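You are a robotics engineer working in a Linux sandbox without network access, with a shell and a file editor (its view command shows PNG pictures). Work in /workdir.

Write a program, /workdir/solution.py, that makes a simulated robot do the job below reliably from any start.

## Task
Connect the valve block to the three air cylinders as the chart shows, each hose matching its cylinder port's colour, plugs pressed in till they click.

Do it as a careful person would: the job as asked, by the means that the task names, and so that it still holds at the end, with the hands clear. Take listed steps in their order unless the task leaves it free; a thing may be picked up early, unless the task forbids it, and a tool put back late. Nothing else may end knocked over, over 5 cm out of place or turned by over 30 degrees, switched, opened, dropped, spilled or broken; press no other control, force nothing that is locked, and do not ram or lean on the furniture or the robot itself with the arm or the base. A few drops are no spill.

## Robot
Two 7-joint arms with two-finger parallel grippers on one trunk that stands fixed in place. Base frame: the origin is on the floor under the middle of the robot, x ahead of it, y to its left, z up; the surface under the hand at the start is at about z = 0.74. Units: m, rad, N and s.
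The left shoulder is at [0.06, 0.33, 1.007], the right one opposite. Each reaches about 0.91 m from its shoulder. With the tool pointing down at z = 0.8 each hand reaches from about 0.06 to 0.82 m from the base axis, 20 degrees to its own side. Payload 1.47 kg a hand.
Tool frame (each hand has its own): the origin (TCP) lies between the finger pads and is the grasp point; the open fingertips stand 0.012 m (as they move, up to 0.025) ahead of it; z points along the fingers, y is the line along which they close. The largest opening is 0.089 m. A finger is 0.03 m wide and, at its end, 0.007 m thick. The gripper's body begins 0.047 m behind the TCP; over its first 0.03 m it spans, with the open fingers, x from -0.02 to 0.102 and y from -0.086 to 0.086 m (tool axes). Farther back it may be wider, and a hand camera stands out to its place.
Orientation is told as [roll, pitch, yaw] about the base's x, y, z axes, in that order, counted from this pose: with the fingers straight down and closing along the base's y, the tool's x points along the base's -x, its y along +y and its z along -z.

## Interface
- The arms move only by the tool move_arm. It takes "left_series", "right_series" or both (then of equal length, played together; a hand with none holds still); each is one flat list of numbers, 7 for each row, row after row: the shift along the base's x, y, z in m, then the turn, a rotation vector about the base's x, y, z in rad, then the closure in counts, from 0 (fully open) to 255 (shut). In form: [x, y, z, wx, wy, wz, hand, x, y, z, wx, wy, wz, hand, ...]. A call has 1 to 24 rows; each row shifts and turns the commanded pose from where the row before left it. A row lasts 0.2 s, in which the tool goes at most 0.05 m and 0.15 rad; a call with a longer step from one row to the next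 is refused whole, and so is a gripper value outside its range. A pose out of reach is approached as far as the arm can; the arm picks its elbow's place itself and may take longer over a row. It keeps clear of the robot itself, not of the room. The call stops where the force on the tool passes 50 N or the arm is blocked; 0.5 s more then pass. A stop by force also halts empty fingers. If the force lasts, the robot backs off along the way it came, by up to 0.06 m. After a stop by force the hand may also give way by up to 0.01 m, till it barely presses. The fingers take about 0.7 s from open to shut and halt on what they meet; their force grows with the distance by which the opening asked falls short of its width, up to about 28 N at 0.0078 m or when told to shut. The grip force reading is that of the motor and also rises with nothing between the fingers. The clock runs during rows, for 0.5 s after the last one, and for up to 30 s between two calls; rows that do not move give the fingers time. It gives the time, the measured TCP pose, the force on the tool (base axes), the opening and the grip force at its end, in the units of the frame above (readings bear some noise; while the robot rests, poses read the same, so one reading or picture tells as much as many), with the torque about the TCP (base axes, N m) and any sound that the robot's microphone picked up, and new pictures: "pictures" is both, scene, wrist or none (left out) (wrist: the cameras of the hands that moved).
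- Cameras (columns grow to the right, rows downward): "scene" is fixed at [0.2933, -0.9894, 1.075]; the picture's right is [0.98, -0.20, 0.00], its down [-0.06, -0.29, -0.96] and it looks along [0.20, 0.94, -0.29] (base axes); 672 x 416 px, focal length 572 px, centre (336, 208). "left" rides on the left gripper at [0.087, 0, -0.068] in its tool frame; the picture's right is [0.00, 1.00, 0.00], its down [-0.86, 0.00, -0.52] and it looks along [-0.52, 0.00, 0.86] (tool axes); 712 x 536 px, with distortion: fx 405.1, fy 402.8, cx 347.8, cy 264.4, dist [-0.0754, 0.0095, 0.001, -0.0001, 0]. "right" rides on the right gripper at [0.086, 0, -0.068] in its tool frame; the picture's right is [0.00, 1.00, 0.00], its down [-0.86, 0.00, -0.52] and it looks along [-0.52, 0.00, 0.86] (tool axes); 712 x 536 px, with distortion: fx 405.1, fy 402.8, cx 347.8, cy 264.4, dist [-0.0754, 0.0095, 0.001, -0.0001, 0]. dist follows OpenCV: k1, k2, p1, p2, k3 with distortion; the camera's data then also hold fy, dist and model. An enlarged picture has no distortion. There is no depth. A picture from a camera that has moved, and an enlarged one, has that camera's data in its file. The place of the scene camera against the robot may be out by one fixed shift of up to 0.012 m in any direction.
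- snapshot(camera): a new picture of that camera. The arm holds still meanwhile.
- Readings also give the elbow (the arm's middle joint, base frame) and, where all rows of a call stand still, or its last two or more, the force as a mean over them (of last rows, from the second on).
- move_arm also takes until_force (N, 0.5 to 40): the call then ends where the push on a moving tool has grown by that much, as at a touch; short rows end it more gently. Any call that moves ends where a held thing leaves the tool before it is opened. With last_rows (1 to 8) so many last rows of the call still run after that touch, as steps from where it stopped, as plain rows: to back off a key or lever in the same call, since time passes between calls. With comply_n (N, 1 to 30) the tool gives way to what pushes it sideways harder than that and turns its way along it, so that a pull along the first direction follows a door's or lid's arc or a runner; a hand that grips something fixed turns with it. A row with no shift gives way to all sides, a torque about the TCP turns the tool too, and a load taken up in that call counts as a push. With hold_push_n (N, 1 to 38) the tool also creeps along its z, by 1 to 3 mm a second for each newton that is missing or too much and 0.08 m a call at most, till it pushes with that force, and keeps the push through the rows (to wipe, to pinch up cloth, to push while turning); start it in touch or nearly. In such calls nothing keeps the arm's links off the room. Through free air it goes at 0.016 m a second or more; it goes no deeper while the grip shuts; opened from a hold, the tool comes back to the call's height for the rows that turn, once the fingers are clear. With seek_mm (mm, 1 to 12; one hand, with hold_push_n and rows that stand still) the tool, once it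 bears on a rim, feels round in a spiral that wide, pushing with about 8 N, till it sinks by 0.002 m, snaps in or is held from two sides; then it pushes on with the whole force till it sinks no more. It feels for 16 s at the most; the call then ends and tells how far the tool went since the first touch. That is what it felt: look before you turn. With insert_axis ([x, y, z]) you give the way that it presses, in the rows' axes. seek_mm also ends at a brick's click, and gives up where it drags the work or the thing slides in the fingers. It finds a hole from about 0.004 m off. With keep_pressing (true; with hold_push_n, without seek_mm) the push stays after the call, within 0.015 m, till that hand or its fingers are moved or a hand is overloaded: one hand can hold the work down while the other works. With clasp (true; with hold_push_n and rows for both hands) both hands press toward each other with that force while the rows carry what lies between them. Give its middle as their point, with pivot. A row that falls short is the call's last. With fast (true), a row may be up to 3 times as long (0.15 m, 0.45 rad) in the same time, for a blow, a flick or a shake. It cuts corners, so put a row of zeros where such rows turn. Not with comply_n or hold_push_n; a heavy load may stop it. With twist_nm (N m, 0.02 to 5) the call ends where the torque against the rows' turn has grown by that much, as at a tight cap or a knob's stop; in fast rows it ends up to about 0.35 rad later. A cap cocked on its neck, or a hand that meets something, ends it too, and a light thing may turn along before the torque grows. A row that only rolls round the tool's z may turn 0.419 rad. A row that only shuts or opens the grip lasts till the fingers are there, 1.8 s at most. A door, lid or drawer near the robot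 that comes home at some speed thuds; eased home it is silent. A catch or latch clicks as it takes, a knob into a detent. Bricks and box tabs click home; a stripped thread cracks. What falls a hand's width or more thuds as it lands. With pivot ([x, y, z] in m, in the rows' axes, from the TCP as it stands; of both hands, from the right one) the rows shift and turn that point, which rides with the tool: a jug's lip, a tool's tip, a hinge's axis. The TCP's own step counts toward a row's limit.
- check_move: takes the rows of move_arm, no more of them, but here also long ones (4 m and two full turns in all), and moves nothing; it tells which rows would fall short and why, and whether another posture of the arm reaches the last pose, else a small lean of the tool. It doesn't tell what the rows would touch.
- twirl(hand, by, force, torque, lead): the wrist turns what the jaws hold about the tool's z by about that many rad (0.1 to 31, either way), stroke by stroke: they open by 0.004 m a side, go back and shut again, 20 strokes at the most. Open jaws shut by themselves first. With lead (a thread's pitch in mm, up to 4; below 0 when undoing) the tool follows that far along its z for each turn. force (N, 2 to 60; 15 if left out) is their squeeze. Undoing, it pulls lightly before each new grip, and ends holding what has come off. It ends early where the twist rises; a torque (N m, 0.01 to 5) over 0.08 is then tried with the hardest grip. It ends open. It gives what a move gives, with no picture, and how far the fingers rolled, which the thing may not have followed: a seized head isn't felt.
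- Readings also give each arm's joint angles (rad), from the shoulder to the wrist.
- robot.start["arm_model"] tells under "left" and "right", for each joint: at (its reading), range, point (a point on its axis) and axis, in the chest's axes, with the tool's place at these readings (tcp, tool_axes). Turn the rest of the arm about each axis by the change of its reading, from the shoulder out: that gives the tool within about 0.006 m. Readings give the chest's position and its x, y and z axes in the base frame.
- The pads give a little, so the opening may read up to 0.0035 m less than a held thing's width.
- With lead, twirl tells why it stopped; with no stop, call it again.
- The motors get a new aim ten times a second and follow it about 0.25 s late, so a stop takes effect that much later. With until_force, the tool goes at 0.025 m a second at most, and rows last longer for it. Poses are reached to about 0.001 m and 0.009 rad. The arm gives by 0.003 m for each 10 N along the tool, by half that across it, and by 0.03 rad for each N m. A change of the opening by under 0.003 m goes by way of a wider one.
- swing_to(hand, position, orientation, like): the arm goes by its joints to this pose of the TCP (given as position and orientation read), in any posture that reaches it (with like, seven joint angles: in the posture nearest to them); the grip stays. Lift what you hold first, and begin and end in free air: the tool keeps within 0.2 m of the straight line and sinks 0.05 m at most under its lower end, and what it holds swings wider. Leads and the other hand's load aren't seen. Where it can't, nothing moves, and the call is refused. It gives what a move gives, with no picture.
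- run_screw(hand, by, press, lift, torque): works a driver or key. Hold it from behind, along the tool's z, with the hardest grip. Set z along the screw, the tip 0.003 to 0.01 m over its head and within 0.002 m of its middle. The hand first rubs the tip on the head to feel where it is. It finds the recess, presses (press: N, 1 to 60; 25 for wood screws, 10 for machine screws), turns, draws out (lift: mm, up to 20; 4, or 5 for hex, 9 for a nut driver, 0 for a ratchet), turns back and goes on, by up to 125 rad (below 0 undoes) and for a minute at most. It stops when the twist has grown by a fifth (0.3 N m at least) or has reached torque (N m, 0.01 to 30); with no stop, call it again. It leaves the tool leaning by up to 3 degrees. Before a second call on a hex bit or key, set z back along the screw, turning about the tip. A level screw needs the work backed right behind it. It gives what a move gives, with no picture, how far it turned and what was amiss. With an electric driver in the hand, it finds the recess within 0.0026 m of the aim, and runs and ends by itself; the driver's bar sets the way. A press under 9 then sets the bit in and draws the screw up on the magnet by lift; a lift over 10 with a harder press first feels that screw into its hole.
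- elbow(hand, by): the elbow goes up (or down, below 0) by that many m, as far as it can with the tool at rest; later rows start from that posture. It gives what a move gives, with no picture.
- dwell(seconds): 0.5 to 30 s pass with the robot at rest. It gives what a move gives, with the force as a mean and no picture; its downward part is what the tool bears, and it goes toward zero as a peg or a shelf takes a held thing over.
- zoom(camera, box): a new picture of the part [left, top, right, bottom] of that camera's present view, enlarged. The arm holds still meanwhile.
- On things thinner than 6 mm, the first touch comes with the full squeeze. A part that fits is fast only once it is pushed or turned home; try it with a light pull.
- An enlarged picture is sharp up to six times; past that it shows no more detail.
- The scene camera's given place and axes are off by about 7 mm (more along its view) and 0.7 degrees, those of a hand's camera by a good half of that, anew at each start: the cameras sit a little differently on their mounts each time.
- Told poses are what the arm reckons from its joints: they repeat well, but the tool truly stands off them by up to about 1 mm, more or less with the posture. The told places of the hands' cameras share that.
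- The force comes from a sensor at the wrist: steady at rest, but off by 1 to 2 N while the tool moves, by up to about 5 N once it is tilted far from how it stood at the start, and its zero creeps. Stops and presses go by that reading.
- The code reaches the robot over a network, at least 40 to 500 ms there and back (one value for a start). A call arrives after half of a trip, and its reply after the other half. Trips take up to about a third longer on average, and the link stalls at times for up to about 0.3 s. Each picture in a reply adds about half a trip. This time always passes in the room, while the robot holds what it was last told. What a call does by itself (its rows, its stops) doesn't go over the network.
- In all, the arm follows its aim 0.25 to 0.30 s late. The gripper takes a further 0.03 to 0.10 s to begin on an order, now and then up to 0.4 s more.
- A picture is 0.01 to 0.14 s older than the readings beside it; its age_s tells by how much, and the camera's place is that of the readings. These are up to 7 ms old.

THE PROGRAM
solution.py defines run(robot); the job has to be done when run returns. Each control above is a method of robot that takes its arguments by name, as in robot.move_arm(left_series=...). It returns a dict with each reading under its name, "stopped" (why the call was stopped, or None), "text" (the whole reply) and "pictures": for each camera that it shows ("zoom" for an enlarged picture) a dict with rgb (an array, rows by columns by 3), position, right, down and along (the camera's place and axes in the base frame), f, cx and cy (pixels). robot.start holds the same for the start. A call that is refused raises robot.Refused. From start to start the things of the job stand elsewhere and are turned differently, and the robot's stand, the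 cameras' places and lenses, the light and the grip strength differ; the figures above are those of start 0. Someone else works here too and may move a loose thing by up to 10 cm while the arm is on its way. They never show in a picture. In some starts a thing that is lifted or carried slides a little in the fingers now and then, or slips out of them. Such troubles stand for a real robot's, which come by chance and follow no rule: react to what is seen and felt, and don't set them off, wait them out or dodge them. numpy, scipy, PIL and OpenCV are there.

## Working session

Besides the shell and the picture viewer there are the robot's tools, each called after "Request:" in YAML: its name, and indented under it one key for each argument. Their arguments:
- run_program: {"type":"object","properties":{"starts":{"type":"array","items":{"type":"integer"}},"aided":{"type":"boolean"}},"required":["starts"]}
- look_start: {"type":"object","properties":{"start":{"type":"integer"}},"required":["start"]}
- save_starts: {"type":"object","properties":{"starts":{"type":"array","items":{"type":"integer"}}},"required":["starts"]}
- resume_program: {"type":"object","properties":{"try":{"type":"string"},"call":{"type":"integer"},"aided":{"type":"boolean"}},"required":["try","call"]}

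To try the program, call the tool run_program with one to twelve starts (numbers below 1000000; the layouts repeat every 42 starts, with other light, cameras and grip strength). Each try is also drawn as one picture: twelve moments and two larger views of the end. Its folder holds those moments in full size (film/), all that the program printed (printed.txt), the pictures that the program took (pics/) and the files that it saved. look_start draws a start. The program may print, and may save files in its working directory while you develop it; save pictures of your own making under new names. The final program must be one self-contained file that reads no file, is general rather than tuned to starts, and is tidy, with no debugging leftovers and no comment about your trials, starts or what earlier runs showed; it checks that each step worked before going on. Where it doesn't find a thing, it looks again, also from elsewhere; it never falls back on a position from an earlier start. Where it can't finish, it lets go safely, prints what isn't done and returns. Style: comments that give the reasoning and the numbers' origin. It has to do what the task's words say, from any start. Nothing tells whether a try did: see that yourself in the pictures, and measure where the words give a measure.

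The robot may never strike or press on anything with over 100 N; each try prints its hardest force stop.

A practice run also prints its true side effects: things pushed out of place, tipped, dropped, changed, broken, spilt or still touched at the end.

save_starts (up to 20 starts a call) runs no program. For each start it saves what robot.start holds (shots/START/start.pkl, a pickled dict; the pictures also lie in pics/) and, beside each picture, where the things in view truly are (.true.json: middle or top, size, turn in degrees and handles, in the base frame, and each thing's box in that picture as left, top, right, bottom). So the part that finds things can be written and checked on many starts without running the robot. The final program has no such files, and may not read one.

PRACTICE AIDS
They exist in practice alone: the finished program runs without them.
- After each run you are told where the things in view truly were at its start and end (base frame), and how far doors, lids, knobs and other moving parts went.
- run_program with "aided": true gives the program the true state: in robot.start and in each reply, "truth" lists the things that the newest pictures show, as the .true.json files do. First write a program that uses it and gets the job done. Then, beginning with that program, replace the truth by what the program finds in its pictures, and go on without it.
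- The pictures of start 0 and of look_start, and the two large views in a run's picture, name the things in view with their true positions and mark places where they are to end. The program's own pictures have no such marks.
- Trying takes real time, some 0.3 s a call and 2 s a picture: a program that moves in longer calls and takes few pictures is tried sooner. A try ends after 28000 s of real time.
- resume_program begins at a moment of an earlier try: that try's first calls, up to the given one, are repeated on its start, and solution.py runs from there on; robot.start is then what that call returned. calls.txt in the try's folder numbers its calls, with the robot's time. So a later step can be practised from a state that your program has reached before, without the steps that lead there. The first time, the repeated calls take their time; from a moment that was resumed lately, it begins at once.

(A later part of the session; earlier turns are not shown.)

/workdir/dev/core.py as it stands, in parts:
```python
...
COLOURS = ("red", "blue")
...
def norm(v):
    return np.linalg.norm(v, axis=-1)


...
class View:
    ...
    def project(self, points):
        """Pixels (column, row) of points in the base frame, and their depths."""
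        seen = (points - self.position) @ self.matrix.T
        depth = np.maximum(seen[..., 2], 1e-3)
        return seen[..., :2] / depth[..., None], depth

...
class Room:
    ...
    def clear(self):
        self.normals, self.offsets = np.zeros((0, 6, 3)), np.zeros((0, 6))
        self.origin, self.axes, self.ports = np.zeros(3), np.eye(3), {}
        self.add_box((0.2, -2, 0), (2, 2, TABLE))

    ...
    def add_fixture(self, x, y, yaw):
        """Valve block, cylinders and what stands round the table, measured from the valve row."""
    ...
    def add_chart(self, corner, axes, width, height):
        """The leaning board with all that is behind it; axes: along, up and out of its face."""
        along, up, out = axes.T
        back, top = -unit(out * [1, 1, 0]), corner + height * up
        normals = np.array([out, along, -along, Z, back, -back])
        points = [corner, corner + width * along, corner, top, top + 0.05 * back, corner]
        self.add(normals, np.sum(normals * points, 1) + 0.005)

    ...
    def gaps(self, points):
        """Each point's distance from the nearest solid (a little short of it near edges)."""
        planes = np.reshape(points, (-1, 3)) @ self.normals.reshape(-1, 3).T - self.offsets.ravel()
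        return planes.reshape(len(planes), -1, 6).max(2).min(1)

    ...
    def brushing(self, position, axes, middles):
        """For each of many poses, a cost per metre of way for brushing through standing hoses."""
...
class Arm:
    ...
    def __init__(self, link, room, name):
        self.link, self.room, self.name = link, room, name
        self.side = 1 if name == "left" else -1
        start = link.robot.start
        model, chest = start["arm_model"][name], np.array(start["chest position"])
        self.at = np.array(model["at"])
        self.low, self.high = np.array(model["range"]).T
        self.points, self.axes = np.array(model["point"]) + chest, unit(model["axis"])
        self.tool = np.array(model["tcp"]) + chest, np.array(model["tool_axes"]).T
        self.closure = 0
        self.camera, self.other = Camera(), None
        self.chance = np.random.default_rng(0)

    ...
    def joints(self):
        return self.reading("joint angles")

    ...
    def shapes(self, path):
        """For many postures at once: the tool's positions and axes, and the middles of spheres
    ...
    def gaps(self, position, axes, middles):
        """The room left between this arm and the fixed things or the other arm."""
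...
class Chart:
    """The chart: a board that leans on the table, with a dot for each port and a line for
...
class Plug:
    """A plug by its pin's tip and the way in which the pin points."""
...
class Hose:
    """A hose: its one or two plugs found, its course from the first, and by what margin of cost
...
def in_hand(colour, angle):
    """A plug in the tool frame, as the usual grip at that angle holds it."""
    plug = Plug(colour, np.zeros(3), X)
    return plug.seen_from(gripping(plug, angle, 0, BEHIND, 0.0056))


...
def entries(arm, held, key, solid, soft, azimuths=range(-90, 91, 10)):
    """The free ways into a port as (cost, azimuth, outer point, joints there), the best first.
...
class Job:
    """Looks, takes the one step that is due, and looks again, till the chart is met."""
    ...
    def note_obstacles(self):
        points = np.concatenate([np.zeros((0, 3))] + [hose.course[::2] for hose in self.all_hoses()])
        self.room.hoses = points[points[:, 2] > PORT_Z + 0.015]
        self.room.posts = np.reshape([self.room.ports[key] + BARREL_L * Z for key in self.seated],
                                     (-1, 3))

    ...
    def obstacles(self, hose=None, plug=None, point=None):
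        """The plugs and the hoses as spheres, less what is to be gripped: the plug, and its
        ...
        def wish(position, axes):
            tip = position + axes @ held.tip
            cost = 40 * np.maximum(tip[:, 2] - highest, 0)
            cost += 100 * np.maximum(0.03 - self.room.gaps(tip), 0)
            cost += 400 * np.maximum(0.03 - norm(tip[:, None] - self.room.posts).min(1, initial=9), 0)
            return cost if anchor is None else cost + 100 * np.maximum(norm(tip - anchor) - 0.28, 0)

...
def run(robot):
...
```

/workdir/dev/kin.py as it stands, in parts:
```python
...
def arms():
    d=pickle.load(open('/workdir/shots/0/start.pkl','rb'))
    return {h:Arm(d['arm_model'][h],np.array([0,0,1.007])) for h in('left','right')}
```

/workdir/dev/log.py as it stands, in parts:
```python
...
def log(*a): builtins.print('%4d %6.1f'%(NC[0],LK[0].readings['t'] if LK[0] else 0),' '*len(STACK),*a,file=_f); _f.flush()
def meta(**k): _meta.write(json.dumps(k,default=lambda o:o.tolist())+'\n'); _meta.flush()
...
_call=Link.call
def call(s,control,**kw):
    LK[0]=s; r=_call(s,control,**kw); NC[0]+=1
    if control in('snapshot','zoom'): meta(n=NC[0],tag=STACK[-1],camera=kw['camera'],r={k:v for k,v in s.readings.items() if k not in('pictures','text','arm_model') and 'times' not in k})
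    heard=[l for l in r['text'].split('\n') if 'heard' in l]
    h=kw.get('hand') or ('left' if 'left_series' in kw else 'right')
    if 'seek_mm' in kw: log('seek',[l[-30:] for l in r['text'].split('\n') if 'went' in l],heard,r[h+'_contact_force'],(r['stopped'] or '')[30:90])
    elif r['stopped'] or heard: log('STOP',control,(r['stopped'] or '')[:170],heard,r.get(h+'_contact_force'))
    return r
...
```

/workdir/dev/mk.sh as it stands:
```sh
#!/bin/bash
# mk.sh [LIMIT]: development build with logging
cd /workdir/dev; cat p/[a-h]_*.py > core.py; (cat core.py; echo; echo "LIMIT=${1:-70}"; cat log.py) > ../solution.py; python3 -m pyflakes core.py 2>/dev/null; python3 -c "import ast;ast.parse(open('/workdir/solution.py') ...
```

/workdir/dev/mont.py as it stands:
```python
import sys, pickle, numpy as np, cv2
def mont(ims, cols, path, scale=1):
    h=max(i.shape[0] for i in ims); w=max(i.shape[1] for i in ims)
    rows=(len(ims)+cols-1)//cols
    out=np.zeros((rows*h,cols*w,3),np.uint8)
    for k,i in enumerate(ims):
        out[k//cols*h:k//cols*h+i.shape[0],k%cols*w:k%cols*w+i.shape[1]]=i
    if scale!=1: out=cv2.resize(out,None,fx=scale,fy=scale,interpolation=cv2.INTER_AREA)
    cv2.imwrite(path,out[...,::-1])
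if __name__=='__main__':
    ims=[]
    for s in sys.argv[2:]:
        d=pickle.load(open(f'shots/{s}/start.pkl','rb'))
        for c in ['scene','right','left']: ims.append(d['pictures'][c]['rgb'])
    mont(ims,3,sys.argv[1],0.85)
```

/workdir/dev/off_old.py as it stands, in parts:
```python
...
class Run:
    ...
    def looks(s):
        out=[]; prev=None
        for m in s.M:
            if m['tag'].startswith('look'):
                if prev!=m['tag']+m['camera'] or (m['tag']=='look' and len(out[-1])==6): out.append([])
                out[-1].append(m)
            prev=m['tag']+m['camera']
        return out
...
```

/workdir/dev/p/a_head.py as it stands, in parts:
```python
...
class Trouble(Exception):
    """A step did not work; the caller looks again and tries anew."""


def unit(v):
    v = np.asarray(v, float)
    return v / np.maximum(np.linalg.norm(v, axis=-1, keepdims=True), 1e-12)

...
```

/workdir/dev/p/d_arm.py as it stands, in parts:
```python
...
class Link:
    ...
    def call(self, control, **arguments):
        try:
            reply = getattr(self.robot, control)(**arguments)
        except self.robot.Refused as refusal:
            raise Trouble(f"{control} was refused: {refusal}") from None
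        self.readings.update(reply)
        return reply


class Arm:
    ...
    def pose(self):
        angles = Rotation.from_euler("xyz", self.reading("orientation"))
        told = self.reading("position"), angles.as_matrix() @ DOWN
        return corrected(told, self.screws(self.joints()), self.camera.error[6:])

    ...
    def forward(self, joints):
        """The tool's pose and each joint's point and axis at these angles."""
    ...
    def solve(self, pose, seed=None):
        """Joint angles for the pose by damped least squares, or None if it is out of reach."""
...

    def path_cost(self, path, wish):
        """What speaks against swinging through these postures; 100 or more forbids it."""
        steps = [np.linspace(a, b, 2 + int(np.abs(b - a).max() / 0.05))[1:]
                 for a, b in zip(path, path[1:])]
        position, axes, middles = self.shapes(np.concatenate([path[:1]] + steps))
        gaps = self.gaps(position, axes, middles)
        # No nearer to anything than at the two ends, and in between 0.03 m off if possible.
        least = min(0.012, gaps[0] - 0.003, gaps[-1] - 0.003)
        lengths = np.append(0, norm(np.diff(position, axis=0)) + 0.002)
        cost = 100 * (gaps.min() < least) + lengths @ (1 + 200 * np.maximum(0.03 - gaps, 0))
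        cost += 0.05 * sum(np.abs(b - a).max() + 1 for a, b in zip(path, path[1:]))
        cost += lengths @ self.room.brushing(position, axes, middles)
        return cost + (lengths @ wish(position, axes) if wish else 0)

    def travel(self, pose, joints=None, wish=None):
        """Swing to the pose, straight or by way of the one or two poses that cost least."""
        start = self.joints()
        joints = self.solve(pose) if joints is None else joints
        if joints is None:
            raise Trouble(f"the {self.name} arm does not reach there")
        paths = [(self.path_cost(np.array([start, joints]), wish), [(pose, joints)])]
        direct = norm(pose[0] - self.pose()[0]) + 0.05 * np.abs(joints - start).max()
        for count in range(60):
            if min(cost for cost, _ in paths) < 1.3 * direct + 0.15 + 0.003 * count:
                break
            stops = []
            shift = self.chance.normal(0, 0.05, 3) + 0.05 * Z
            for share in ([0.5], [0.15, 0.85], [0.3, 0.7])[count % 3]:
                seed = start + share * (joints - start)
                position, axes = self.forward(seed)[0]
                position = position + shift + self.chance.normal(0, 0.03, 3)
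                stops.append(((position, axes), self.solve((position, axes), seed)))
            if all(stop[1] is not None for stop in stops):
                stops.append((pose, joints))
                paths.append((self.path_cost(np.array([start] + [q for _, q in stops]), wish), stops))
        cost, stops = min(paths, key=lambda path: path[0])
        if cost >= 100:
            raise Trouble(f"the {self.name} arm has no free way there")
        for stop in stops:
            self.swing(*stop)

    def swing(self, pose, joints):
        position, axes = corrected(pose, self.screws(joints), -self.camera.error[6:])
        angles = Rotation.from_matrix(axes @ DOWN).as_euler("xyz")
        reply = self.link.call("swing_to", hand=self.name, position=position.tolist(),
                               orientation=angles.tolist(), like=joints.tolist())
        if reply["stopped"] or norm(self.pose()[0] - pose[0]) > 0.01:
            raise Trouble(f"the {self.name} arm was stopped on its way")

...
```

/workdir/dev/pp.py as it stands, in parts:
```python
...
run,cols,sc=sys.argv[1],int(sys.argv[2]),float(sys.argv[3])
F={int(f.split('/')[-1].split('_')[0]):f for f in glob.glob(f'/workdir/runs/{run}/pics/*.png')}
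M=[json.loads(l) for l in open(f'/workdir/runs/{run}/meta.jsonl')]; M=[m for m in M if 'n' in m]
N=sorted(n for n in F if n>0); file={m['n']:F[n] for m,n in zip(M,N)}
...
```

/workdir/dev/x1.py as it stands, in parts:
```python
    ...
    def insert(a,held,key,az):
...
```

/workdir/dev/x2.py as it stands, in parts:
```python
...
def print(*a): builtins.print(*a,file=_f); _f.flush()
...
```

View /workdir/runs/016_start0/film.png

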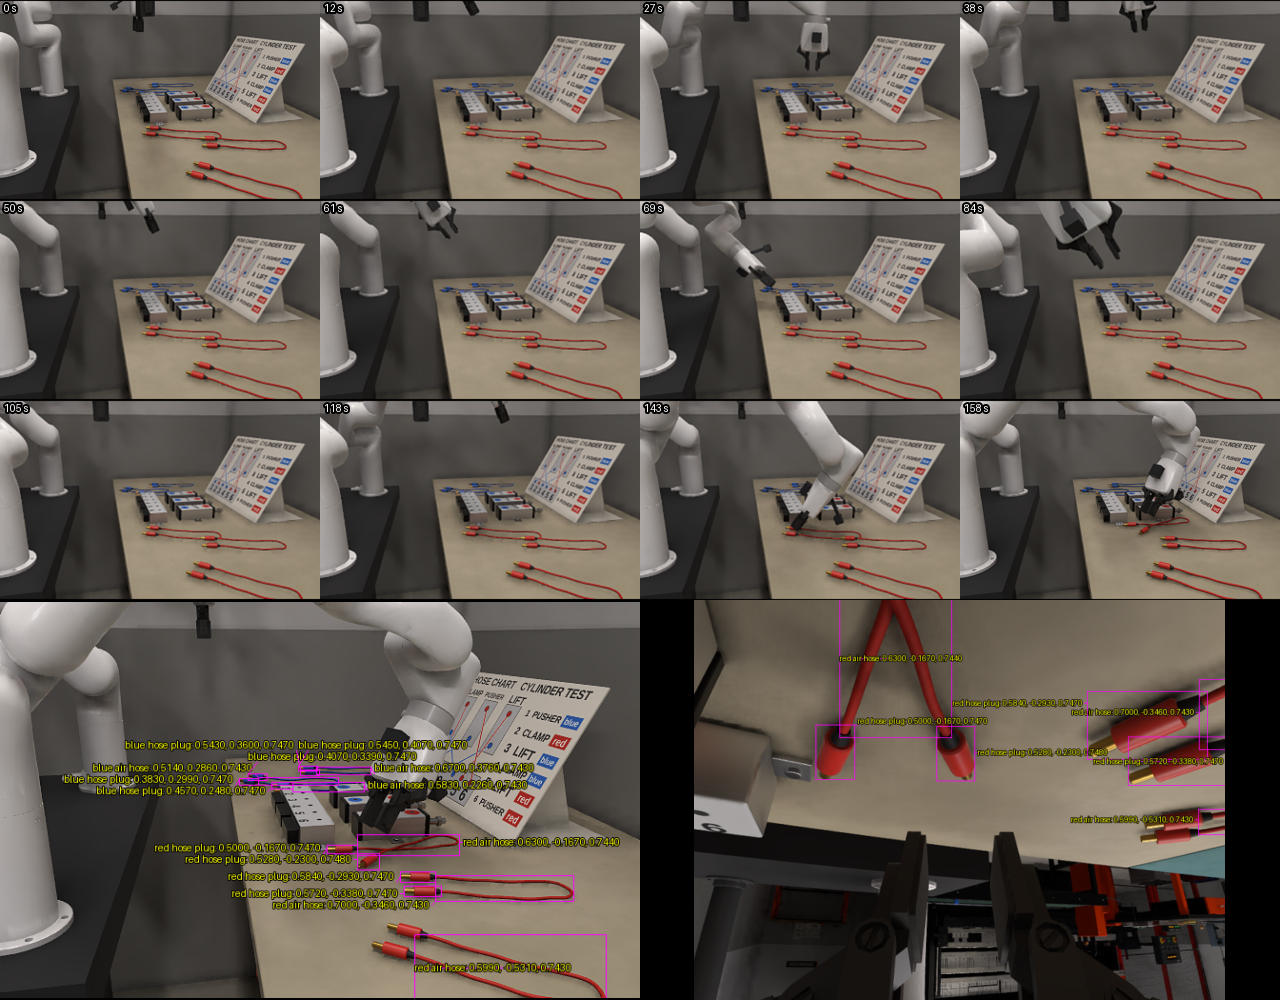

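```bash
cd /workdir/dev; cat > off.py <<'E'
"Offline replay of a logged run."
import sys,glob,json,pickle,time,re; sys.path.insert(0,'/workdir/dev')
from core import *
from mont import mont
np.set_printoptions(precision=4,suppress=True,linewidth=200)
def load(f):
    p=json.load(open(f[:-4]+'.json')); p['rgb']=cv2.imread(f)[...,::-1].copy(); return p
class Fake:
    class Refused(Exception): pass
    def __init__(s): s.start=pickle.load(open('/workdir/shots/0/start.pkl','rb'))
class Run:
    def __init__(s,run):
        s.dir=f'/workdir/runs/{run}'; F={int(f.split('/')[-1].split('_')[0]):f for f in glob.glob(s.dir+'/pics/*.png')}
        s.all=M=[json.loads(l) for l in open(s.dir+'/meta.jsonl')]; s.M=[m for m in M if 'n' in m]
        for m,n in zip(s.M,sorted(n for n in F if n>0)): m['file']=F[n]
        s.by={m['n']:m for m in s.M}
        robot=Fake()
        for m in M:
            if 'model' in m: robot.start['arm_model']=m['model']; robot.start['chest position']=m['chest']
        s.job=Job(robot); s.room=s.job.room; s.arm={a.name:a for a in s.job.arms.values()}; s.link=s.arm['left'].link
        for c in M:
            if 'cal' in c:
                for h,e,k in zip(('left','right'),c['cal'][1:],c['cast']): s.arm[h].camera.error=np.array(e); s.arm[h].camera.cast=k
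                s.room.clear(); s.room.add_fixture(*c['cal'][0]); s.room.add_chart(np.array(c['chart'][0]),np.array(c['chart'][1]),Chart.WIDTH,Chart.HEIGHT)
        s.looks=[m for m in M if 'look' in m]
    def at(s,n):
        "State as of picture n (readings) and the last look before it"
        m=s.by[max(k for k in s.by if k<=n)]; s.link.readings.update(m['r'])
        L=[l for l in s.looks if l['upto']<=n]
        if L:
            l=L[-1]; j=s.job; j.seated={(a,b):c for a,b,c in l['seated']}; j.hoses={c:[] for c in COLOURS}
            for h in l['hoses']:
                P=[Plug(c,t,w,tuple(p) if p else None) for c,t,w,p in h['plugs']]; j.hoses[P[0].colour].append(Hose(P,np.array(h['course']),h['margin']))
            j.note_obstacles()
        return s.job
    def view(s,n):
        m=s.by[n]; s.link.readings.update(m['r']); p=load(m['file']); v=s.arm[m['camera']].view(p); v.n=n
        v.rgb=p['rgb'] if p.get('dist') is None else cv2.undistort(p['rgb'],v.lens,np.array(p['dist'])); return v
    def look_ns(s,k):
        l=s.looks[k]; return [m['n'] for m in s.M if m['n']<=l['upto'] and m['tag']=='look'][-l['views']:]
    def truth(s,ns):
        P=[]
        for n in ns:
            T=s.by[n]['r'].get('truth') or []; T=T['things'] if isinstance(T,dict) else T; h=None
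            for t in T:
                if 'plug' in t['name']:
                    a=np.radians(t['yaw']-90); d=np.radians(90-t['tilt']); u=np.array([np.cos(a)*np.cos(d),np.sin(a)*np.cos(d),-np.sin(d)])
                    p=Plug(t['name'].split()[0],np.array(t['centre'])+0.021*u,u); p.hose=h; p.raw=t
                    if all(norm(p.at(.021)-o.at(.021))>0.004 for o in P): P.append(p)
                else: h=np.array(t['centre'])
        return P
def draw(v,plugs=(),curves=()):
    im=v.rgb.copy()
    for k,c in enumerate(curves): cv2.polylines(im,[(v.project(c)[0]*4).astype(np.int32)],False,[(0,255,0),(255,255,0),(0,255,255),(255,0,255),(255,255,255),(255,128,0)][k%6],1,cv2.LINE_AA,2)
    for p in plugs:
        a,b=(v.project(p.at(np.array([0,.05])))[0]*4).astype(int); cv2.line(im,tuple(map(int,a)),tuple(map(int,b)),(255,255,255),1,cv2.LINE_AA,2); cv2.circle(im,tuple(map(int,a)),8,(0,255,0),-1,cv2.LINE_AA,2)
    cv2.putText(im,str(v.n),(5,25),0,0.9,(255,255,0),2)
    return im
E
cat > t14.py <<'E'
from off import *
r=Run('016_start0'); j=r.at(68); a=r.arm['right']
held=in_hand('red',56)
print(a.joints(), r.arm['left'].joints())
for c,az,o,q in entries(a,held,('valve',1),*j.obstacles()): print(round(c,2),az,o,q)
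c,az,o,q=entries(a,held,('valve',1),*j.obstacles())[0]
path=np.linspace(a.joints(),q,11); p,ax,m=a.shapes(path); print(p); print(a.gaps(p,ax,m))
E
python3 t14.py
```

```text
[0.119 0.436 0.052 1.916 0.297 1.316 0.419] [-0.099 -0.794 -0.017  2.307 -0.009  1.628 -0.113]
0.07 10 [0.4286 0.0498 0.82  ] [ 1.2587  0.5009  0.0451  2.2871  1.3783 -0.8848 -0.4285]
0.19 0 [0.4279 0.0585 0.82  ] [ 1.1433  0.2192 -0.0443  2.306  -1.5424  0.8238  2.3694]
0.19 20 [0.4309 0.0414 0.82  ] [ 1.2393  0.4002 -0.0308  2.5131  1.0026 -0.8309 -0.2245]
0.3 30 [0.4346 0.0335 0.82  ] [ 1.075   0.3323 -0.0346  2.6657  0.5695 -0.8485 -0.0819]
0.31 -10 [0.4286 0.0672 0.82  ] [ 1.2393  0.3167 -0.0836  2.1686 -1.3223  0.9548  2.3349]
0.39 40 [0.4396 0.0263 0.82  ] [ 0.8267  0.3024 -0.0087  2.7322  0.1283 -0.8708 -0.0135]
0.42 -20 [0.4309 0.0756 0.82  ] [ 1.3046  0.4286 -0.1206  2.0011 -1.1309  1.084   2.3083]
0.49 50 [0.4457 0.0202 0.82  ] [ 0.5614  0.3103  0.0208  2.7146 -0.3138 -0.864   0.036 ]
0.54 -30 [0.4346 0.0835 0.82  ] [ 1.3369  0.5528 -0.15    1.8055 -0.9646  1.22    2.2862]
0.6 60 [0.4529 0.0152 0.82  ] [ 0.339   0.3563  0.0395  2.6122 -0.7533 -0.8369  0.1306]
0.65 -40 [0.4396 0.0906 0.82  ] [ 1.3374  0.6904 -0.1688  1.5783 -0.8233  1.3713  2.2694]
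0.68 70 [0.4608 0.0115 0.82  ] [ 0.2329  0.4389  0.008   2.4251 -1.1728 -0.8416  0.3081]
0.75 -50 [0.4457 0.0968 0.82  ] [ 1.3095  0.848  -0.1773  1.306  -0.7074  1.546   2.2575]
0.78 80 [0.4692 0.0092 0.82  ] [ 0.4218  0.171   0.0229  2.3696  1.6873  0.7445 -2.3977]
0.88 -60 [0.4529 0.1018 0.82  ] [ 1.2551  1.054  -0.1763  0.9371 -0.6199  1.7649  2.2406]
0.9 90 [0.4779 0.0085 0.82  ] [ 0.3109  0.258   0.0605  2.2526  1.4464  0.8793 -2.3537]
[[ 0.4606 -0.1935  0.8213]
 [ 0.481  -0.1288  0.8046]
 [ 0.4948 -0.07    0.7942]
 [ 0.5022 -0.0196  0.789 ]
 [ 0.5036  0.0208  0.7877]
 [ 0.4996  0.0501  0.79  ]
 [ 0.4904  0.0681  0.7956]
 [ 0.4763  0.0754  0.8051]
 [ 0.4575  0.0729  0.8191]
 [ 0.434   0.0623  0.8385]
 [ 0.4055  0.0457  0.8639]]
[ 0.0323 -0.0019 -0.0105 -0.0195 -0.0143 -0.0129 -0.0166 -0.0098  0.0056  0.0278  0.0575]
```

```bash
cd /workdir/dev; python3 - <<'E'
import re
def sub(f,a,b,n=1):
    s=open(f).read(); assert s.count(a)>=1,(f,a); open(f,'w').write(s.replace(a,b,n))
sub('p/a_head.py','''    """A step did not work; the caller looks again and tries anew."""
''','''    """A step did not work; the caller looks again and tries anew."""


class Refusal(Trouble):
    """The robot refused a call, so nothing has moved."""
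''')
sub('p/d_arm.py','raise Trouble(f"{control} was refused','raise Refusal(f"{control} was refused')
s=open('p/d_arm.py').read()
a=s.index('    def path_cost'); b=s.index('    def swing(self')
s=s[:a]+'''    def path_cost(self, path, wish):
        """What speaks against swinging through these postures; 100 or more forbids it."""
        legs = [np.linspace(a, b, 2 + int(np.abs(b - a).max() / 0.05)) for a, b in zip(path, path[1:])]
        position, axes, middles = self.shapes(np.concatenate(legs))
        gaps = self.gaps(position, axes, middles)
        # No nearer to anything than at the two ends, and in between 0.03 m off if possible.
        least = min(0.012, gaps[0] - 0.003, gaps[-1] - 0.003)
        lengths = np.append(0, norm(np.diff(position, axis=0)) + 0.002)
        cost = 100 * (gaps.min() < least) + lengths @ (1 + 200 * np.maximum(0.03 - gaps, 0))
        cost += 0.05 * sum(np.abs(b - a).max() + 1 for a, b in zip(path, path[1:]))
        cost += lengths @ self.room.brushing(position, axes, middles)
        # A swing may stray 0.2 m from the straight line and sink 0.05 m under its lower end.
        for leg in np.split(position, np.cumsum([len(leg) for leg in legs[:-1]], dtype=int)):
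            astray = norm(leg[:, None] - np.linspace(leg[0], leg[-1], 20)).min(1).max()
            cost += 100 * (astray > 0.18 or leg[:, 2].min() < leg[[0, -1], 2].min() - 0.04)
        return cost + (lengths @ wish(position, axes) if wish else 0)

    def route(self, pose, joints, wish, straight):
        """The stops (pose, joints) on the way that costs least: straight, or by one or two more."""
        start = self.joints()
        paths = [(self.path_cost([start, joints], wish) if straight else 100, [(pose, joints)])]
        direct = norm(pose[0] - self.pose()[0]) + 0.05 * np.abs(joints - start).max()
        for count in range(120):
            if min(cost for cost, _ in paths) < (1.3 * direct + 0.15 + 0.003 * count if count < 60 else 100):
                break
            stops = []
            shift = self.chance.normal(0, 0.05, 3) + 0.05 * Z
            for share in ([0.5], [0.15, 0.85], [0.3, 0.7])[count % 3]:
                seed = start + share * (joints - start)
                position, axes = self.forward(seed)[0]
                position = position + shift + self.chance.normal(0, 0.03, 3)
                stops.append(((position, axes), self.solve((position, axes), seed)))
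            if all(stop[1] is not None for stop in stops):
                stops.append((pose, joints))
                paths.append((self.path_cost([start] + [q for _, q in stops], wish), stops))
        cost, stops = min(paths, key=lambda path: path[0])
        if cost >= 100:
            raise Trouble(f"the {self.name} arm has no free way there")
        return stops

    def travel(self, pose, joints=None, wish=None):
        """Swing to the pose; where the robot refuses a way, try others."""
        joints = self.solve(pose) if joints is None else joints
        if joints is None:
            raise Trouble(f"the {self.name} arm does not reach there")
        for attempt in range(4):
            try:
                for stop in self.route(pose, joints, wish, straight=attempt == 0):
                    self.swing(*stop)
                return
            except Refusal:
                continue
        raise Refusal(f"the robot found no way there for the {self.name} arm")

'''+s[b:]
open('p/d_arm.py','w').write(s)
sub('log.py',"    LK[0]=s; r=_call(s,control,**kw); NC[0]+=1\n","""    if LK[0] is None: meta(model=s.robot.start['arm_model'],chest=s.robot.start['chest position'])
    LK[0]=s; q0=[s.readings[h+'_joint angles'] for h in('left','right')]
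    try: r=_call(s,control,**kw)
    except Refusal as e:
        log('REFUSED',str(e)[:60],kw.get('hand'),np.round(q0[kw.get('hand')=='right'],2),np.round(kw.get('like',0),2)); meta(swing=kw,q0=q0,q1=None,tag=STACK[-1]); raise
    NC[0]+=1
    if control=='swing_to':
        q1=r[kw['hand']+'_joint angles']; meta(swing=kw,q0=q0,q1=q1,tag=STACK[-1],call=NC[0])
        if np.abs(np.array(q1)-kw['like']).max()>0.25: log('POSTURE',np.round(q1,2),np.round(kw['like'],2))
""")
E
./mk.sh 70
```

```text
1760 core.py
```

Request:
run_program:
  starts: [0,3,5,9,15,21]
  aided: true

```text
start 0: the program ran to its end; ended at 1356 s after 565 calls; force stops 0; side effects: none; picture: runs/017_start0/film.png
truly, at the start (base frame, m): blue air hose middle [0.583, 0.226, 0.743]; blue hose plug middle [0.457, 0.248, 0.747], turned -89.0 degrees; blue hose plug middle [0.457, 0.201, 0.747], turned -89.0 degrees; red air hose middle [0.549, -0.248, 0.743]; red hose plug middle [0.439, -0.185, 0.747], turned -112.0 degrees; red hose plug middle [0.421, -0.229, 0.747], turned -112.0 degrees; blue air hose middle [0.514, 0.286, 0.743]; blue hose plug middle [0.407, 0.339, 0.747], turned -121.0 degrees; blue hose plug middle [0.383, 0.299, 0.747], turned -121.0 degrees; blue air hose middle [0.67, 0.376, 0.743]; blue hose plug middle [0.545, 0.407, 0.747], turned -93.0 degrees; blue hose plug middle [0.543, 0.36, 0.747], turned -93.0 degrees; red air hose middle [0.7, -0.346, 0.743]; red hose plug middle [0.584, -0.293, 0.747], turned -104.0 degrees; red hose plug middle [0.572, -0.338, 0.747], turned -104.0 degrees; red air hose middle [0.599, -0.531, 0.743]
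truly, at the end (base frame, m): blue air hose middle [0.545, -0.026, 0.886]; blue hose plug middle [0.57, -0.1, 0.787], turned -157.0 degrees; blue hose plug middle [0.478, 0.016, 0.787], turned -82.0 degrees; red air hose middle [0.545, 0.054, 0.802]; red hose plug middle [0.478, 0.058, 0.787], turned -80.0 degrees; red hose plug middle [0.65, 0.09, 0.787], turned 55.0 degrees; blue air hose middle [0.497, -0.015, 0.827]; blue hose plug middle [0.57, -0.005, 0.787], turned 132.0 degrees; blue hose plug middle [0.478, 0.1, 0.787], turned -102.0 degrees; blue air hose middle [0.551, 0.013, 0.888]; blue hose plug middle [0.478, -0.026, 0.787], turned 155.0 degrees; blue hose plug middle [0.57, 0.09, 0.787], turned -150.0 degrees; red air hose middle [0.587, -0.056, 0.814]; red hose plug middle [0.478, -0.11, 0.787], turned -81.0 degrees; red hose plug middle [0.651, -0.005, 0.788], turned 54.0 degrees; red air hose middle [0.572, -0.052, 0.882]

start 3: the program ran to its end; ended at 1260 s after 609 calls; force stops 0; side effects: none; picture: runs/017_start3/film.png
truly, at the start (base frame, m): blue air hose middle [0.682, 0.23, 0.743]; blue hose plug middle [0.553, 0.234, 0.747], turned -81.0 degrees; blue hose plug middle [0.561, 0.187, 0.747], turned -81.0 degrees; red air hose middle [0.615, -0.198, 0.743]; red hose plug middle [0.489, -0.226, 0.747], turned -67.0 degrees; red hose plug middle [0.508, -0.27, 0.747], turned -67.0 degrees; blue air hose middle [0.75, 0.261, 0.745]; blue hose plug middle [0.635, 0.321, 0.747], turned -108.0 degrees; blue hose plug middle [0.623, 0.269, 0.747], turned -102.0 degrees; blue air hose middle [0.689, 0.308, 0.744]; blue hose plug middle [0.564, 0.337, 0.747], turned -93.0 degrees; blue hose plug middle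 [0.562, 0.293, 0.747], turned -92.0 degrees; red air hose middle [0.688, -0.346, 0.748]; red hose plug middle [0.578, -0.281, 0.747], turned -106.0 degrees; red hose plug middle [0.565, -0.326, 0.747], turned -106.0 degrees; red air hose middle [0.78, -0.357, 0.743]
truly, at the end (base frame, m): blue air hose middle [0.681, 0.232, 0.743]; blue hose plug middle [0.554, 0.234, 0.747], turned -81.0 degrees; blue hose plug middle [0.559, 0.194, 0.747], turned -82.0 degrees; red air hose middle [0.646, 0.144, 0.805]; red hose plug middle [0.578, 0.059, 0.788], turned -78.0 degrees; red hose plug middle [0.75, 0.09, 0.789], turned -6.0 degrees; blue air hose middle [0.751, 0.259, 0.744]; blue hose plug middle [0.632, 0.308, 0.747], turned -101.0 degrees; blue hose plug middle [0.622, 0.258, 0.747], turned -97.0 degrees; blue air hose middle [0.59, 0.108, 0.81]; blue hose plug middle [0.635, 0.179, 0.752], turned -81.0 degrees; blue hose plug middle [0.578, 0.016, 0.789], turned -83.0 degrees; red air hose middle [0.572, 0.044, 0.817]; red hose plug middle [0.578, -0.109, 0.788], turned -77.0 degrees; red hose plug middle [0.592, 0.177, 0.748], turned 78.0 degrees; red air hose middle [0.78, -0.357, 0.743]

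start 5: the program ran to its end; ended at 1943 s after 818 calls; force stops 0; side effects: none; picture: runs/017_start5/film.png
truly, at the start (base frame, m): blue air hose middle [0.579, 0.241, 0.743]; blue hose plug middle [0.466, 0.303, 0.747], turned -108.0 degrees; blue hose plug middle [0.451, 0.259, 0.747], turned -108.0 degrees; red air hose middle [0.593, -0.14, 0.743]; red hose plug middle [0.464, -0.149, 0.747], turned -73.0 degrees; red hose plug middle [0.477, -0.194, 0.747], turned -73.0 degrees; blue air hose middle [0.748, 0.383, 0.745]; blue hose plug middle [0.623, 0.41, 0.747], turned -90.0 degrees; blue hose plug middle [0.621, 0.362, 0.747], turned -92.0 degrees; blue air hose middle [0.688, 0.442, 0.745]; blue hose plug middle [0.563, 0.482, 0.747], turned -96.0 degrees; blue hose plug middle [0.564, 0.436, 0.747], turned -100.0 degrees; red air hose middle [0.564, -0.324, 0.743]; red hose plug middle [0.457, -0.259, 0.747], turned -118.0 degrees; red hose plug middle [0.436, -0.301, 0.747], turned -118.0 degrees; red air hose middle [0.669, -0.394, 0.743]
truly, at the end (base frame, m): blue air hose middle [0.568, 0.012, 0.878]; blue hose plug middle [0.62, -0.05, 0.787], turned -170.0 degrees; blue hose plug middle [0.528, 0.066, 0.787], turned -80.0 degrees; red air hose middle [0.626, 0.116, 0.903]; red hose plug middle [0.528, 0.108, 0.787], turned -69.0 degrees; red hose plug middle [0.7, 0.14, 0.787], turned -16.0 degrees; blue air hose middle [0.625, 0.124, 0.808]; blue hose plug middle [0.62, 0.045, 0.787], turned 157.0 degrees; blue hose plug middle [0.528, 0.15, 0.787], turned -90.0 degrees; blue air hose middle [0.648, 0.246, 0.757]; blue hose plug middle [0.626, 0.372, 0.747], turned -165.0 degrees; blue hose plug middle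 [0.598, 0.359, 0.747], turned -164.0 degrees; red air hose middle [0.652, -0.024, 0.818]; red hose plug middle [0.528, -0.06, 0.787], turned -76.0 degrees; red hose plug middle [0.7, 0.045, 0.787], turned -39.0 degrees; red air hose middle [0.563, -0.229, 0.76]

start 9: the program ran to its end; ended at 1674 s after 766 calls; force stops 0; side effects: none; picture: runs/017_start9/film.png
truly, at the start (base frame, m): blue air hose middle [0.809, 0.292, 0.743]; blue hose plug middle [0.684, 0.265, 0.747], turned -67.0 degrees; blue hose plug middle [0.702, 0.222, 0.747], turned -67.0 degrees; red air hose middle [0.768, -0.178, 0.744]; red hose plug middle [0.645, -0.133, 0.747], turned -101.0 degrees; red hose plug middle [0.643, -0.179, 0.747], turned -101.0 degrees; blue air hose middle [0.622, 0.269, 0.743]; blue hose plug middle [0.525, 0.286, 0.747], turned -124.0 degrees; blue hose plug middle [0.499, 0.247, 0.747], turned -124.0 degrees; blue air hose middle [0.715, 0.47, 0.743]; blue hose plug middle [0.588, 0.451, 0.747], turned -71.0 degrees; blue hose plug middle [0.603, 0.407, 0.747], turned -71.0 degrees; red air hose middle [0.772, -0.239, 0.744]; red hose plug middle [0.649, -0.235, 0.747], turned -81.0 degrees; red hose plug middle [0.647, -0.279, 0.747], turned -82.0 degrees; red air hose middle [0.636, -0.294, 0.743]
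truly, at the end (base frame, m): blue air hose middle [0.654, 0.109, 0.829]; blue hose plug middle [0.578, 0.024, 0.787], turned -176.0 degrees; blue hose plug middle [0.67, 0.14, 0.787], turned -162.0 degrees; red air hose middle [0.683, 0.071, 0.878]; red hose plug middle [0.578, 0.108, 0.787], turned -79.0 degrees; red hose plug middle [0.75, 0.14, 0.787], turned -34.0 degrees; blue air hose middle [0.631, 0.01, 0.884]; blue hose plug middle [0.67, -0.05, 0.787], turned -67.0 degrees; blue hose plug middle [0.578, 0.066, 0.787], turned -64.0 degrees; blue air hose middle [0.643, 0.062, 0.872]; blue hose plug middle [0.67, 0.045, 0.787], turned 138.0 degrees; blue hose plug middle [0.578, 0.15, 0.787], turned -95.0 degrees; red air hose middle [0.637, 0.016, 0.85]; red hose plug middle [0.75, 0.045, 0.787], turned -8.0 degrees; red hose plug middle [0.578, -0.06, 0.787], turned -85.0 degrees; red air hose middle [0.666, -0.096, 0.827]

start 15: the program ran to its end; ended at 1468 s after 717 calls; force stops 1, the hardest at 50 N; side effects: none; picture: runs/017_start15/film.png
truly, at the start (base frame, m): blue air hose middle [0.79, 0.204, 0.743]; blue hose plug middle [0.683, 0.239, 0.747], turned -82.0 degrees; blue hose plug middle [0.69, 0.192, 0.747], turned -82.0 degrees; red air hose middle [0.625, -0.201, 0.744]; red hose plug middle [0.495, -0.203, 0.747], turned -75.0 degrees; red hose plug middle [0.507, -0.248, 0.747], turned -75.0 degrees; blue air hose middle [0.681, 0.266, 0.743]; blue hose plug middle [0.574, 0.289, 0.747], turned -117.0 degrees; blue hose plug middle [0.553, 0.247, 0.747], turned -117.0 degrees; blue air hose middle [0.793, 0.362, 0.743]; blue hose plug middle [0.688, 0.432, 0.747], turned -119.0 degrees; blue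 hose plug middle [0.666, 0.391, 0.747], turned -119.0 degrees; red air hose middle [0.771, -0.219, 0.745]; red hose plug middle [0.644, -0.216, 0.747], turned -83.0 degrees; red hose plug middle [0.646, -0.254, 0.747], turned -79.0 degrees; red air hose middle [0.697, -0.282, 0.743]
truly, at the end (base frame, m): blue air hose middle [0.787, 0.2, 0.743]; blue hose plug middle [0.674, 0.23, 0.747], turned -80.0 degrees; blue hose plug middle [0.689, 0.184, 0.747], turned -79.0 degrees; red air hose middle [0.673, 0.016, 0.818]; red hose plug middle [0.578, 0.058, 0.787], turned -83.0 degrees; red hose plug middle [0.75, 0.09, 0.787], turned 119.0 degrees; blue air hose middle [0.591, 0.196, 0.777]; blue hose plug middle [0.645, 0.251, 0.748], turned 100.0 degrees; blue hose plug middle [0.578, 0.101, 0.788], turned -107.0 degrees; blue air hose middle [0.668, -0.005, 0.823]; blue hose plug middle [0.67, -0.1, 0.787], turned -119.0 degrees; blue hose plug middle [0.578, 0.017, 0.787], turned -70.0 degrees; red air hose middle [0.667, -0.512, 0.743]; red hose plug middle [0.561, -0.527, 0.747], turned -44.0 degrees; red hose plug middle [0.545, -0.589, 0.747], turned -64.0 degrees; red air hose middle [0.66, -0.036, 0.894]

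start 21: the program ran to its end; ended at 2081 s after 783 calls; force stops 2, the hardest at 59 N; side effects: none; picture: runs/017_start21/film.png
truly, at the start (base frame, m): blue air hose middle [0.764, 0.09, 0.744]; blue hose plug middle [0.64, 0.107, 0.747], turned -87.0 degrees; blue hose plug middle [0.642, 0.06, 0.747], turned -87.0 degrees; red air hose middle [0.77, -0.325, 0.743]; red hose plug middle [0.642, -0.311, 0.747], turned -87.0 degrees; red hose plug middle [0.644, -0.346, 0.747], turned -90.0 degrees; blue air hose middle [0.648, 0.147, 0.743]; blue hose plug middle [0.529, 0.195, 0.747], turned -101.0 degrees; blue hose plug middle [0.52, 0.149, 0.747], turned -101.0 degrees; blue air hose middle [0.797, 0.34, 0.743]; blue hose plug middle [0.669, 0.331, 0.747], turned -76.0 degrees; blue hose plug middle [0.68, 0.286, 0.747], turned -76.0 degrees; red air hose middle [0.649, -0.389, 0.743]; red hose plug middle [0.521, -0.373, 0.747], turned -87.0 degrees; red hose plug middle [0.525, -0.42, 0.747], turned -86.0 degrees; red air hose middle [0.815, -0.488, 0.743]
truly, at the end (base frame, m): blue air hose middle [0.626, -0.216, 0.822]; blue hose plug middle [0.578, -0.084, 0.788], turned 103.0 degrees; blue hose plug middle [0.67, -0.2, 0.789], turned 31.0 degrees; red air hose middle [0.673, -0.017, 0.904]; red hose plug middle [0.578, -0.042, 0.787], turned -77.0 degrees; red hose plug middle [0.75, -0.01, 0.787], turned -8.0 degrees; blue air hose middle [0.641, 0.144, 0.743]; blue hose plug middle [0.513, 0.165, 0.747], turned -92.0 degrees; blue hose plug middle [0.52, 0.149, 0.747], turned -102.0 degrees; blue air hose middle [0.792, 0.311, 0.743]; blue hose plug middle [0.668, 0.332, 0.747], turned -78.0 degrees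; blue hose plug middle [0.676, 0.226, 0.747], turned -63.0 degrees; red air hose middle [0.592, -0.307, 0.771]; red hose plug middle [0.578, -0.21, 0.787], turned -107.0 degrees; red hose plug middle [0.585, -0.441, 0.747], turned -170.0 degrees; red air hose middle [0.815, -0.488, 0.743]
```

```bash
cd /workdir/runs; cat > /workdir/dev/lg.sh <<'E'
#!/bin/bash
# brief log
grep -v -e "hose m=" -e "watch misfit" -e "shut w" -e " held " -e let_go -e refit -e furnish /workdir/runs/$1/log.txt | sed -e 's/array//g' -e "s/it sank and bears again, or is held from two sides; the com//" -e 's/  */ /g' | cut -c1-${2:-170}
E
chmod +x /workdir/dev/lg.sh; /workdir/dev/lg.sh 017_start0
```

```text
 40 75.6 [-1.6 0.7 -6.4 0.1 3.2 -2.9 0.8 1.5 0. -1.2 0.2 -1.5 0.2]
 40 75.6 [ 0.6 -2.4 -1.6 4.4 -3.5 -2.8 1.2 2.5 -1.5 -0.3 -0. -0.4 -0. ]
 40 75.6 [('red', ('valve', 1), ('red', 0)), ('blue', ('valve', 2), ('blue', 2)), ('red', ('valve', 5), ('red', 1)), ('blue', ('valve', 0), ('blue', 1)), ('red', ('red', 
 40 75.6 look red
 52 98.0 look blue
 65 124.0 connect (6, ('valve', 1))
 65 124.0 take_plug ('right', '< [ 0.446 -0.188 0.747] [-0.93 0.38 -0. ] 0.71>', 'angle 56', ([0.2, 0.4, 0. , 1.9, 0.3, 1.3, 0.4]))
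 73 149.9 REFUSED swing_to was refused: it found no way there; nothing moved right [ 0.44 -0.04 0.06 2.23 0.47 0.63 0.22] [ 1.26 0.5 0.04 2.29 1.38 -0.88 -0.43]
 75 155.6 press_in (('valve', 1), 10, ([ 1.3, 0.5, 0.1, 2.3, 1.4, -0.9, -0.4]))
 78 162.6 measured d [0.9 0. 0.4] dpitch -1.8 err [ 0.2 -0.3 0.1] tilt 1/1
 85 176.2 look red
 98 199.5 rises v1:-0.5/1.0
 98 199.5 connect (1, ('red', 0))
 98 199.5 shift ('red', '< [ 0.486 -0.174 0.747] [-0.46 -0.89 -0. ] 0.88>', 0.03)
 104 226.9 lay_down ('right', ([-0.178, 0.082, -0.031]))
 104 226.9 TROUBLE the hose slipped out of the fingers
 105 228.3 look red
 117 247.2 rises v1:-1.0/1.0
 117 247.2 connect (1, ('red', 0))
 117 247.2 shift ('red', '< [ 0.532 -0.065 0.756] [-0.63 -0.6 -0.49] 0.77>', 0.03)
 124 273.7 lay_down ('right', ([-0.114, -0.016, 0.018]))
 129 288.3 laid [ 0.368 -0.1186 0.8192]
 130 288.3 look red
 142 309.6 rises v1:0.5/1.0
 142 309.6 connect (1, ('red', 0))
 142 309.6 take_plug ('right', '< [ 0.409 -0.183 0.747] [-0.03 -1. -0. ] 0.61>', 'angle 62', ([ 0.6, 0.2, -0. , 2.3, -0.4, 1. , -0.6]))
 149 330.3 REFUSED swing_to was refused: it found no way there; nothing moved right [ 0.54 -0.09 0.03 2.37 -0.05 0.49 -0.56] [ 0.5 0.47 0.02 2.42 -0.21 -0.84 0.05]
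 152 336.2 press_in (('red', 0), 40, ([ 0.5, 0.5, 0. , 2.4, -0.2, -0.8, 0. ]))
 155 345.9 measured d [ 3. 0. -0.1] dpitch -0.2 err [0.3 0.4 1.6] tilt 1/0
 162 361.0 connect (6, ('valve', 2))
 162 361.0 take_plug ('left', '< [0.465 0.202 0.747] [-1. -0.02 -0. ] 0.78>', 'angle 56', ([0.2, 0.6, 0. , 1.7, 0.1, 1.4, 0.2]))
 171 380.9 press_in (('valve', 2), 10, ([ 1.1, 0.1, -0. , 2.4, -1.4, 0.9, 2.4]))
 174 387.9 measured d [-0.9 -0. 0.3] dpitch -1.0 err [-0.4 -0.6 -0.3] tilt 1/1
 181 400.3 look blue
 194 421.8 rises v1:-0.5/1.1 r0:-1.0/1.3 v2:0.5/1.1
 194 421.8 connect (1, ('blue', 2))
 194 421.8 take_plug ('left', '< [0.455 0.24 0.747] [-0.58 0.82 -0. ] 0.73>', 'angle 56', ([ 0.4, 0.4, -0. , 1.9, -0.3, 1.3, -0.4]))
 203 448.1 press_in (('blue', 2), -20, ([ 1.2, 0.4, -0. , 2.4, 1.1, -0.7, -0.4]))
 206 457.7 measured d [ 2. 0. -1.1] dpitch -0.4 err [-0.6 -0.1 1.1] tilt 0/0
 213 473.8 look red
 227 499.8 rises v1:1.0/1.1 r0:-1.0/1.1 v2:0.0/1.1 b2:-0.5/1.2
 227 499.8 connect (4, ('valve', 5))
 227 499.8 take_plug ('right', '< [ 0.591 -0.294 0.747] [-0.97 0.23 -0. ] 0.61>', 'angle 56', ([-0. , 1. , 0. , 1. , 0.1, 1.8, 0.2]))
 236 527.2 press_in (('valve', 5), 10, ([ 1.1, 0.2, -0. , 2.9, 0.8, -1. , 0. ]))
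 239 534.3 measured d [-0.3 0. 0.8] dpitch -2.0 err [ 0.1 -0.2 0. ] tilt 2/2
 246 549.0 look red
 261 577.9 rises v1:-1.0/1.0 r0:-1.0/1.2 v2:-1.0/0.9 b2:-1.0/1.4 v5:-1.0/1.2
 261 577.9 connect (1, ('red', 1))
 261 577.9 take_plug ('right', '< [ 0.555 -0.331 0.747] [-0.13 -0.99 -0. ] 0.68>', 'angle 56', ([ 0.3, 0.5, -0. , 1.9, -0.6, 1.1, -0.8]))
 269 601.2 press_in (('red', 1), 90, ([-0.1, 0.6, 0.2, 1.6, 1. , 1.1, -2.1]))
 272 611.8 measured d [ 1.8 0. -0.5] dpitch -0.3 err [ 0.4 -0.3 -0.5] tilt 1/0
 279 626.7 look blue
 294 657.8 rises v1:0.0/1.0 r0:-1.0/1.2 v2:0.0/1.0 b2:-0.5/1.4 v5:3.0/1.3 r1:1.5/1.2
 294 657.8 connect (4, ('valve', 0))
 294 657.8 take_plug ('left', '< [0.388 0.295 0.748] [-0.81 0.57 -0.13] 0.78>', 'angle 56', ([ 0.2, 0.2, -0. , 2.3, -0.2, 1.1, -0.3]))
 302 685.6 REFUSED swing_to was refused: it found no way there; nothing moved left [ 0.43 -0.16 0.1 2.74 -0.2 0.08 0.43] [ 1.06 0.23 -0.02 2.89 0.88 -0.96 -0.02]
 304 690.2 press_in (('valve', 0), -10, ([ 1. , 0.2, 0. , 2.9, 0.9, -1. , -0. ]))
 307 697.3 measured d [ 1.3 0. -1.1] dpitch -1.7 err [-0.5 -0.5 0.9] tilt 1/1
 314 711.0 look blue
 330 739.5 rises v1:1.0/1.1 r0:-1.0/1.3 v2:0.0/1.3 b2:-1.0/1.4 v5:1.0/1.1 r1:1.5/1.3 v0:0.0/0.9
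 330 739.5 connect (1, ('blue', 1))
 330 739.5 take_plug ('left', '< [0.446 0.276 0.752] [-0.54 0.78 -0.31] 0.79>', 'angle 56', ([ 0.2, 0.1, -0. , 2.3, -0.2, 0.9, -0.6]))
 338 766.1 press_in (('blue', 1), -80, ([ 0. , 0.2, 0.1, 2.2, 1.3, 0.9, -2.3]))
 341 776.6 measured d [0.5 0. 0.1] dpitch -0.1 err [-0.1 0.4 -0.6] tilt 2/0
 348 791.9 look red
 373 854.9 rises v1:2.0/1.2 r0:-1.0/1.2 v2:1.5/1.1 b2:-1.0/1.2 v5:-0.5/1.2 r1:1.0/1.3 v0:0.5/0.9 b1:-0.5/1.3
 373 854.9 connect (2, ('red', 2))
 373 854.9 take_plug ('right', '< [ 0.523 -0.437 0.747] [-0.75 0.66 0. ] 0.63>', 'angle 56', ([-0.4, 0.7, 0. , 1.5, 0.2, 1.5, 0.3]))
 382 888.5 press_in (('red', 2), 70, ([-0.2, 0.3, 0.1, 2.1, 1.3, 1. , -2.2]))
 386 901.0 measured d [0.3 0. 0.5] dpitch -0.8 err [80.3 1.4 33.1] tilt 0/0
 393 917.0 look red
 426 995.0 rises v1:0.0/1.3 r0:-1.0/1.2 v2:-0.5/1.0 b2:-1.0/1.3 v5:-0.5/1.0 r1:0.0/1.2 v0:-1.0/1.0 b1:-0.5/1.2 r2:-1.0/1.4
 426 995.0 connect (1, ('valve', 4))
 426 995.0 take_plug ('right', '< [ 0.661 -0.256 0.747] [-0.43 -0.9 -0. ] 0.73>', 'angle 56', ([ 0.3, 1.1, -0.1, 0.9, -0.4, 1.6, -0.8]))
 433 1027.3 press_in (('valve', 4), -10, ([ 0.8, 0. , 0.1, 2.6, -1.6, 0.9, 2.4]))
 436 1034.6 measured d [2.3 0. 0.9] dpitch 0.2 err [ 1.9 41.7 35.2] tilt 0/0
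 443 1048.2 look blue
 453 1069.6 POSTURE [ 1.35 0.06 0.24 2.05 -1.05 1.58 2.12] [ 1.6 0.06 -0.02 2.06 -1.04 1.56 2.12]
 456 1072.5 rises v1:1.0/1.0 r0:-1.0/1.2 v2:0.5/1.0 b2:-1.0/1.4 v5:0.0/1.3 r1:2.0/1.3 v0:-1.0/0.9 b1:-1.0/1.2 r2:-1.0/1.2 v4:0.0/1.4
 456 1072.5 connect (2, ('blue', 0))
 456 1072.5 take_plug ('left', '< [0.55 0.359 0.747] [-1. 0.05 -0. ] 0.65>', 'angle 56', ([-0. , 0.8, -0. , 1.3, -0. , 1.6, -0.1]))
 463 1100.1 press_in (('blue', 0), -60, ([ 0.1, -0. , -0.1, 2.5, 1.6, 0.8, -2.3]))
 466 1111.1 measured d [ 0.7 0. -0.1] dpitch 0.8 err [-0.1 -0.2 0.5] tilt 1/0
 473 1127.0 look blue
 486 1152.4 rises v1:1.0/1.3 r0:-0.5/1.2 v2:0.0/1.0 b2:-0.5/1.4 v5:-1.0/1.2 r1:2.0/1.3 v0:-0.5/0.9 b1:-0.5/1.3 r2:-1.0/1.2 v4:-0.5/1.2 b0:-1.0/1.5
 486 1152.4 connect (1, ('valve', 3))
 486 1152.4 take_plug ('left', '< [0.605 0.306 0.749] [-0.14 0.97 -0.21] 0.79>', 'angle 56', ([ 0.2, 0.5, -0. , 1.8, -0.4, 1. , -1. ]))
 494 1183.7 press_in (('valve', 3), 0, ([ 1. , 0.1, 0. , 2.4, -1.6, 0.8, 2.4]))
 497 1191.3 measured d [2.3 0. 0.7] dpitch 0.7 err [-1.3 -0.3 -0.2] tilt 0/1
 504 1204.2 look red
 531 1271.9 rises v1:1.0/1.6 r0:0.0/1.2 v2:1.5/1.1 b2:-0.5/1.3 v5:-0.5/1.1 r1:1.5/1.3 v0:-1.0/1.1 b1:-0.5/1.2 r2:-1.0/1.2 v4:0.5/1.2 b0:-1.0/1.4 v3:0.5/1.1
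 531 1271.9 look blue
 544 1310.9 rises v1:0.0/1.0 r0:-1.0/1.2 v2:-0.5/1.0 b2:-1.0/1.4 v5:-1.0/1.2 r1:0.5/1.2 v0:0.0/0.9 b1:-1.0/1.3 r2:0.5/1.4 v4:0.0/1.2 b0:-1.0/1.3 v3:0.5/1.0
 544 1310.9 check_seats 
 561 1351.3 seat ('valve', 1) 0.0 1.01
 561 1351.3 seat ('red', 0) -0.5 1.18
 561 1351.3 seat ('valve', 2) 0.0 1.01
 561 1351.3 seat ('blue', 2) -1.0 1.31
 561 1351.3 seat ('valve', 5) 0.0 1.02
 561 1351.3 seat ('red', 1) 0.5 1.22
 561 1351.3 seat ('valve', 0) -0.5 1.01
 561 1351.3 seat ('blue', 1) 0.5 1.28
 561 1351.3 seat ('red', 2) -0.5 1.04
 561 1351.3 seat ('valve', 4) 0.5 1.2
 561 1351.3 seat ('blue', 0) -1.0 1.33
 561 1351.3 seat ('valve', 3) 0.0 0.98
 561 1351.3 seat ('valve', 1) 0.0 1.01
 561 1351.3 seat ('red', 0) -0.5 1.18
 561 1351.3 seat ('valve', 2) 0.0 1.01
 561 1351.3 seat ('blue', 2) -1.0 1.31
 561 1351.3 seat ('valve', 5) 0.0 1.02
 561 1351.3 seat ('red', 1) 0.5 1.22
 561 1351.3 seat ('valve', 0) -0.5 1.01
 561 1351.3 seat ('blue', 1) 0.5 1.28
 561 1351.3 seat ('red', 2) -0.5 1.04
 561 1351.3 seat ('valve', 4) 0.5 1.2
 561 1351.3 seat ('blue', 0) -1.0 1.33
 561 1351.3 seat ('valve', 3) 0.0 0.98
 562 1356.2 END real 1741 s
```

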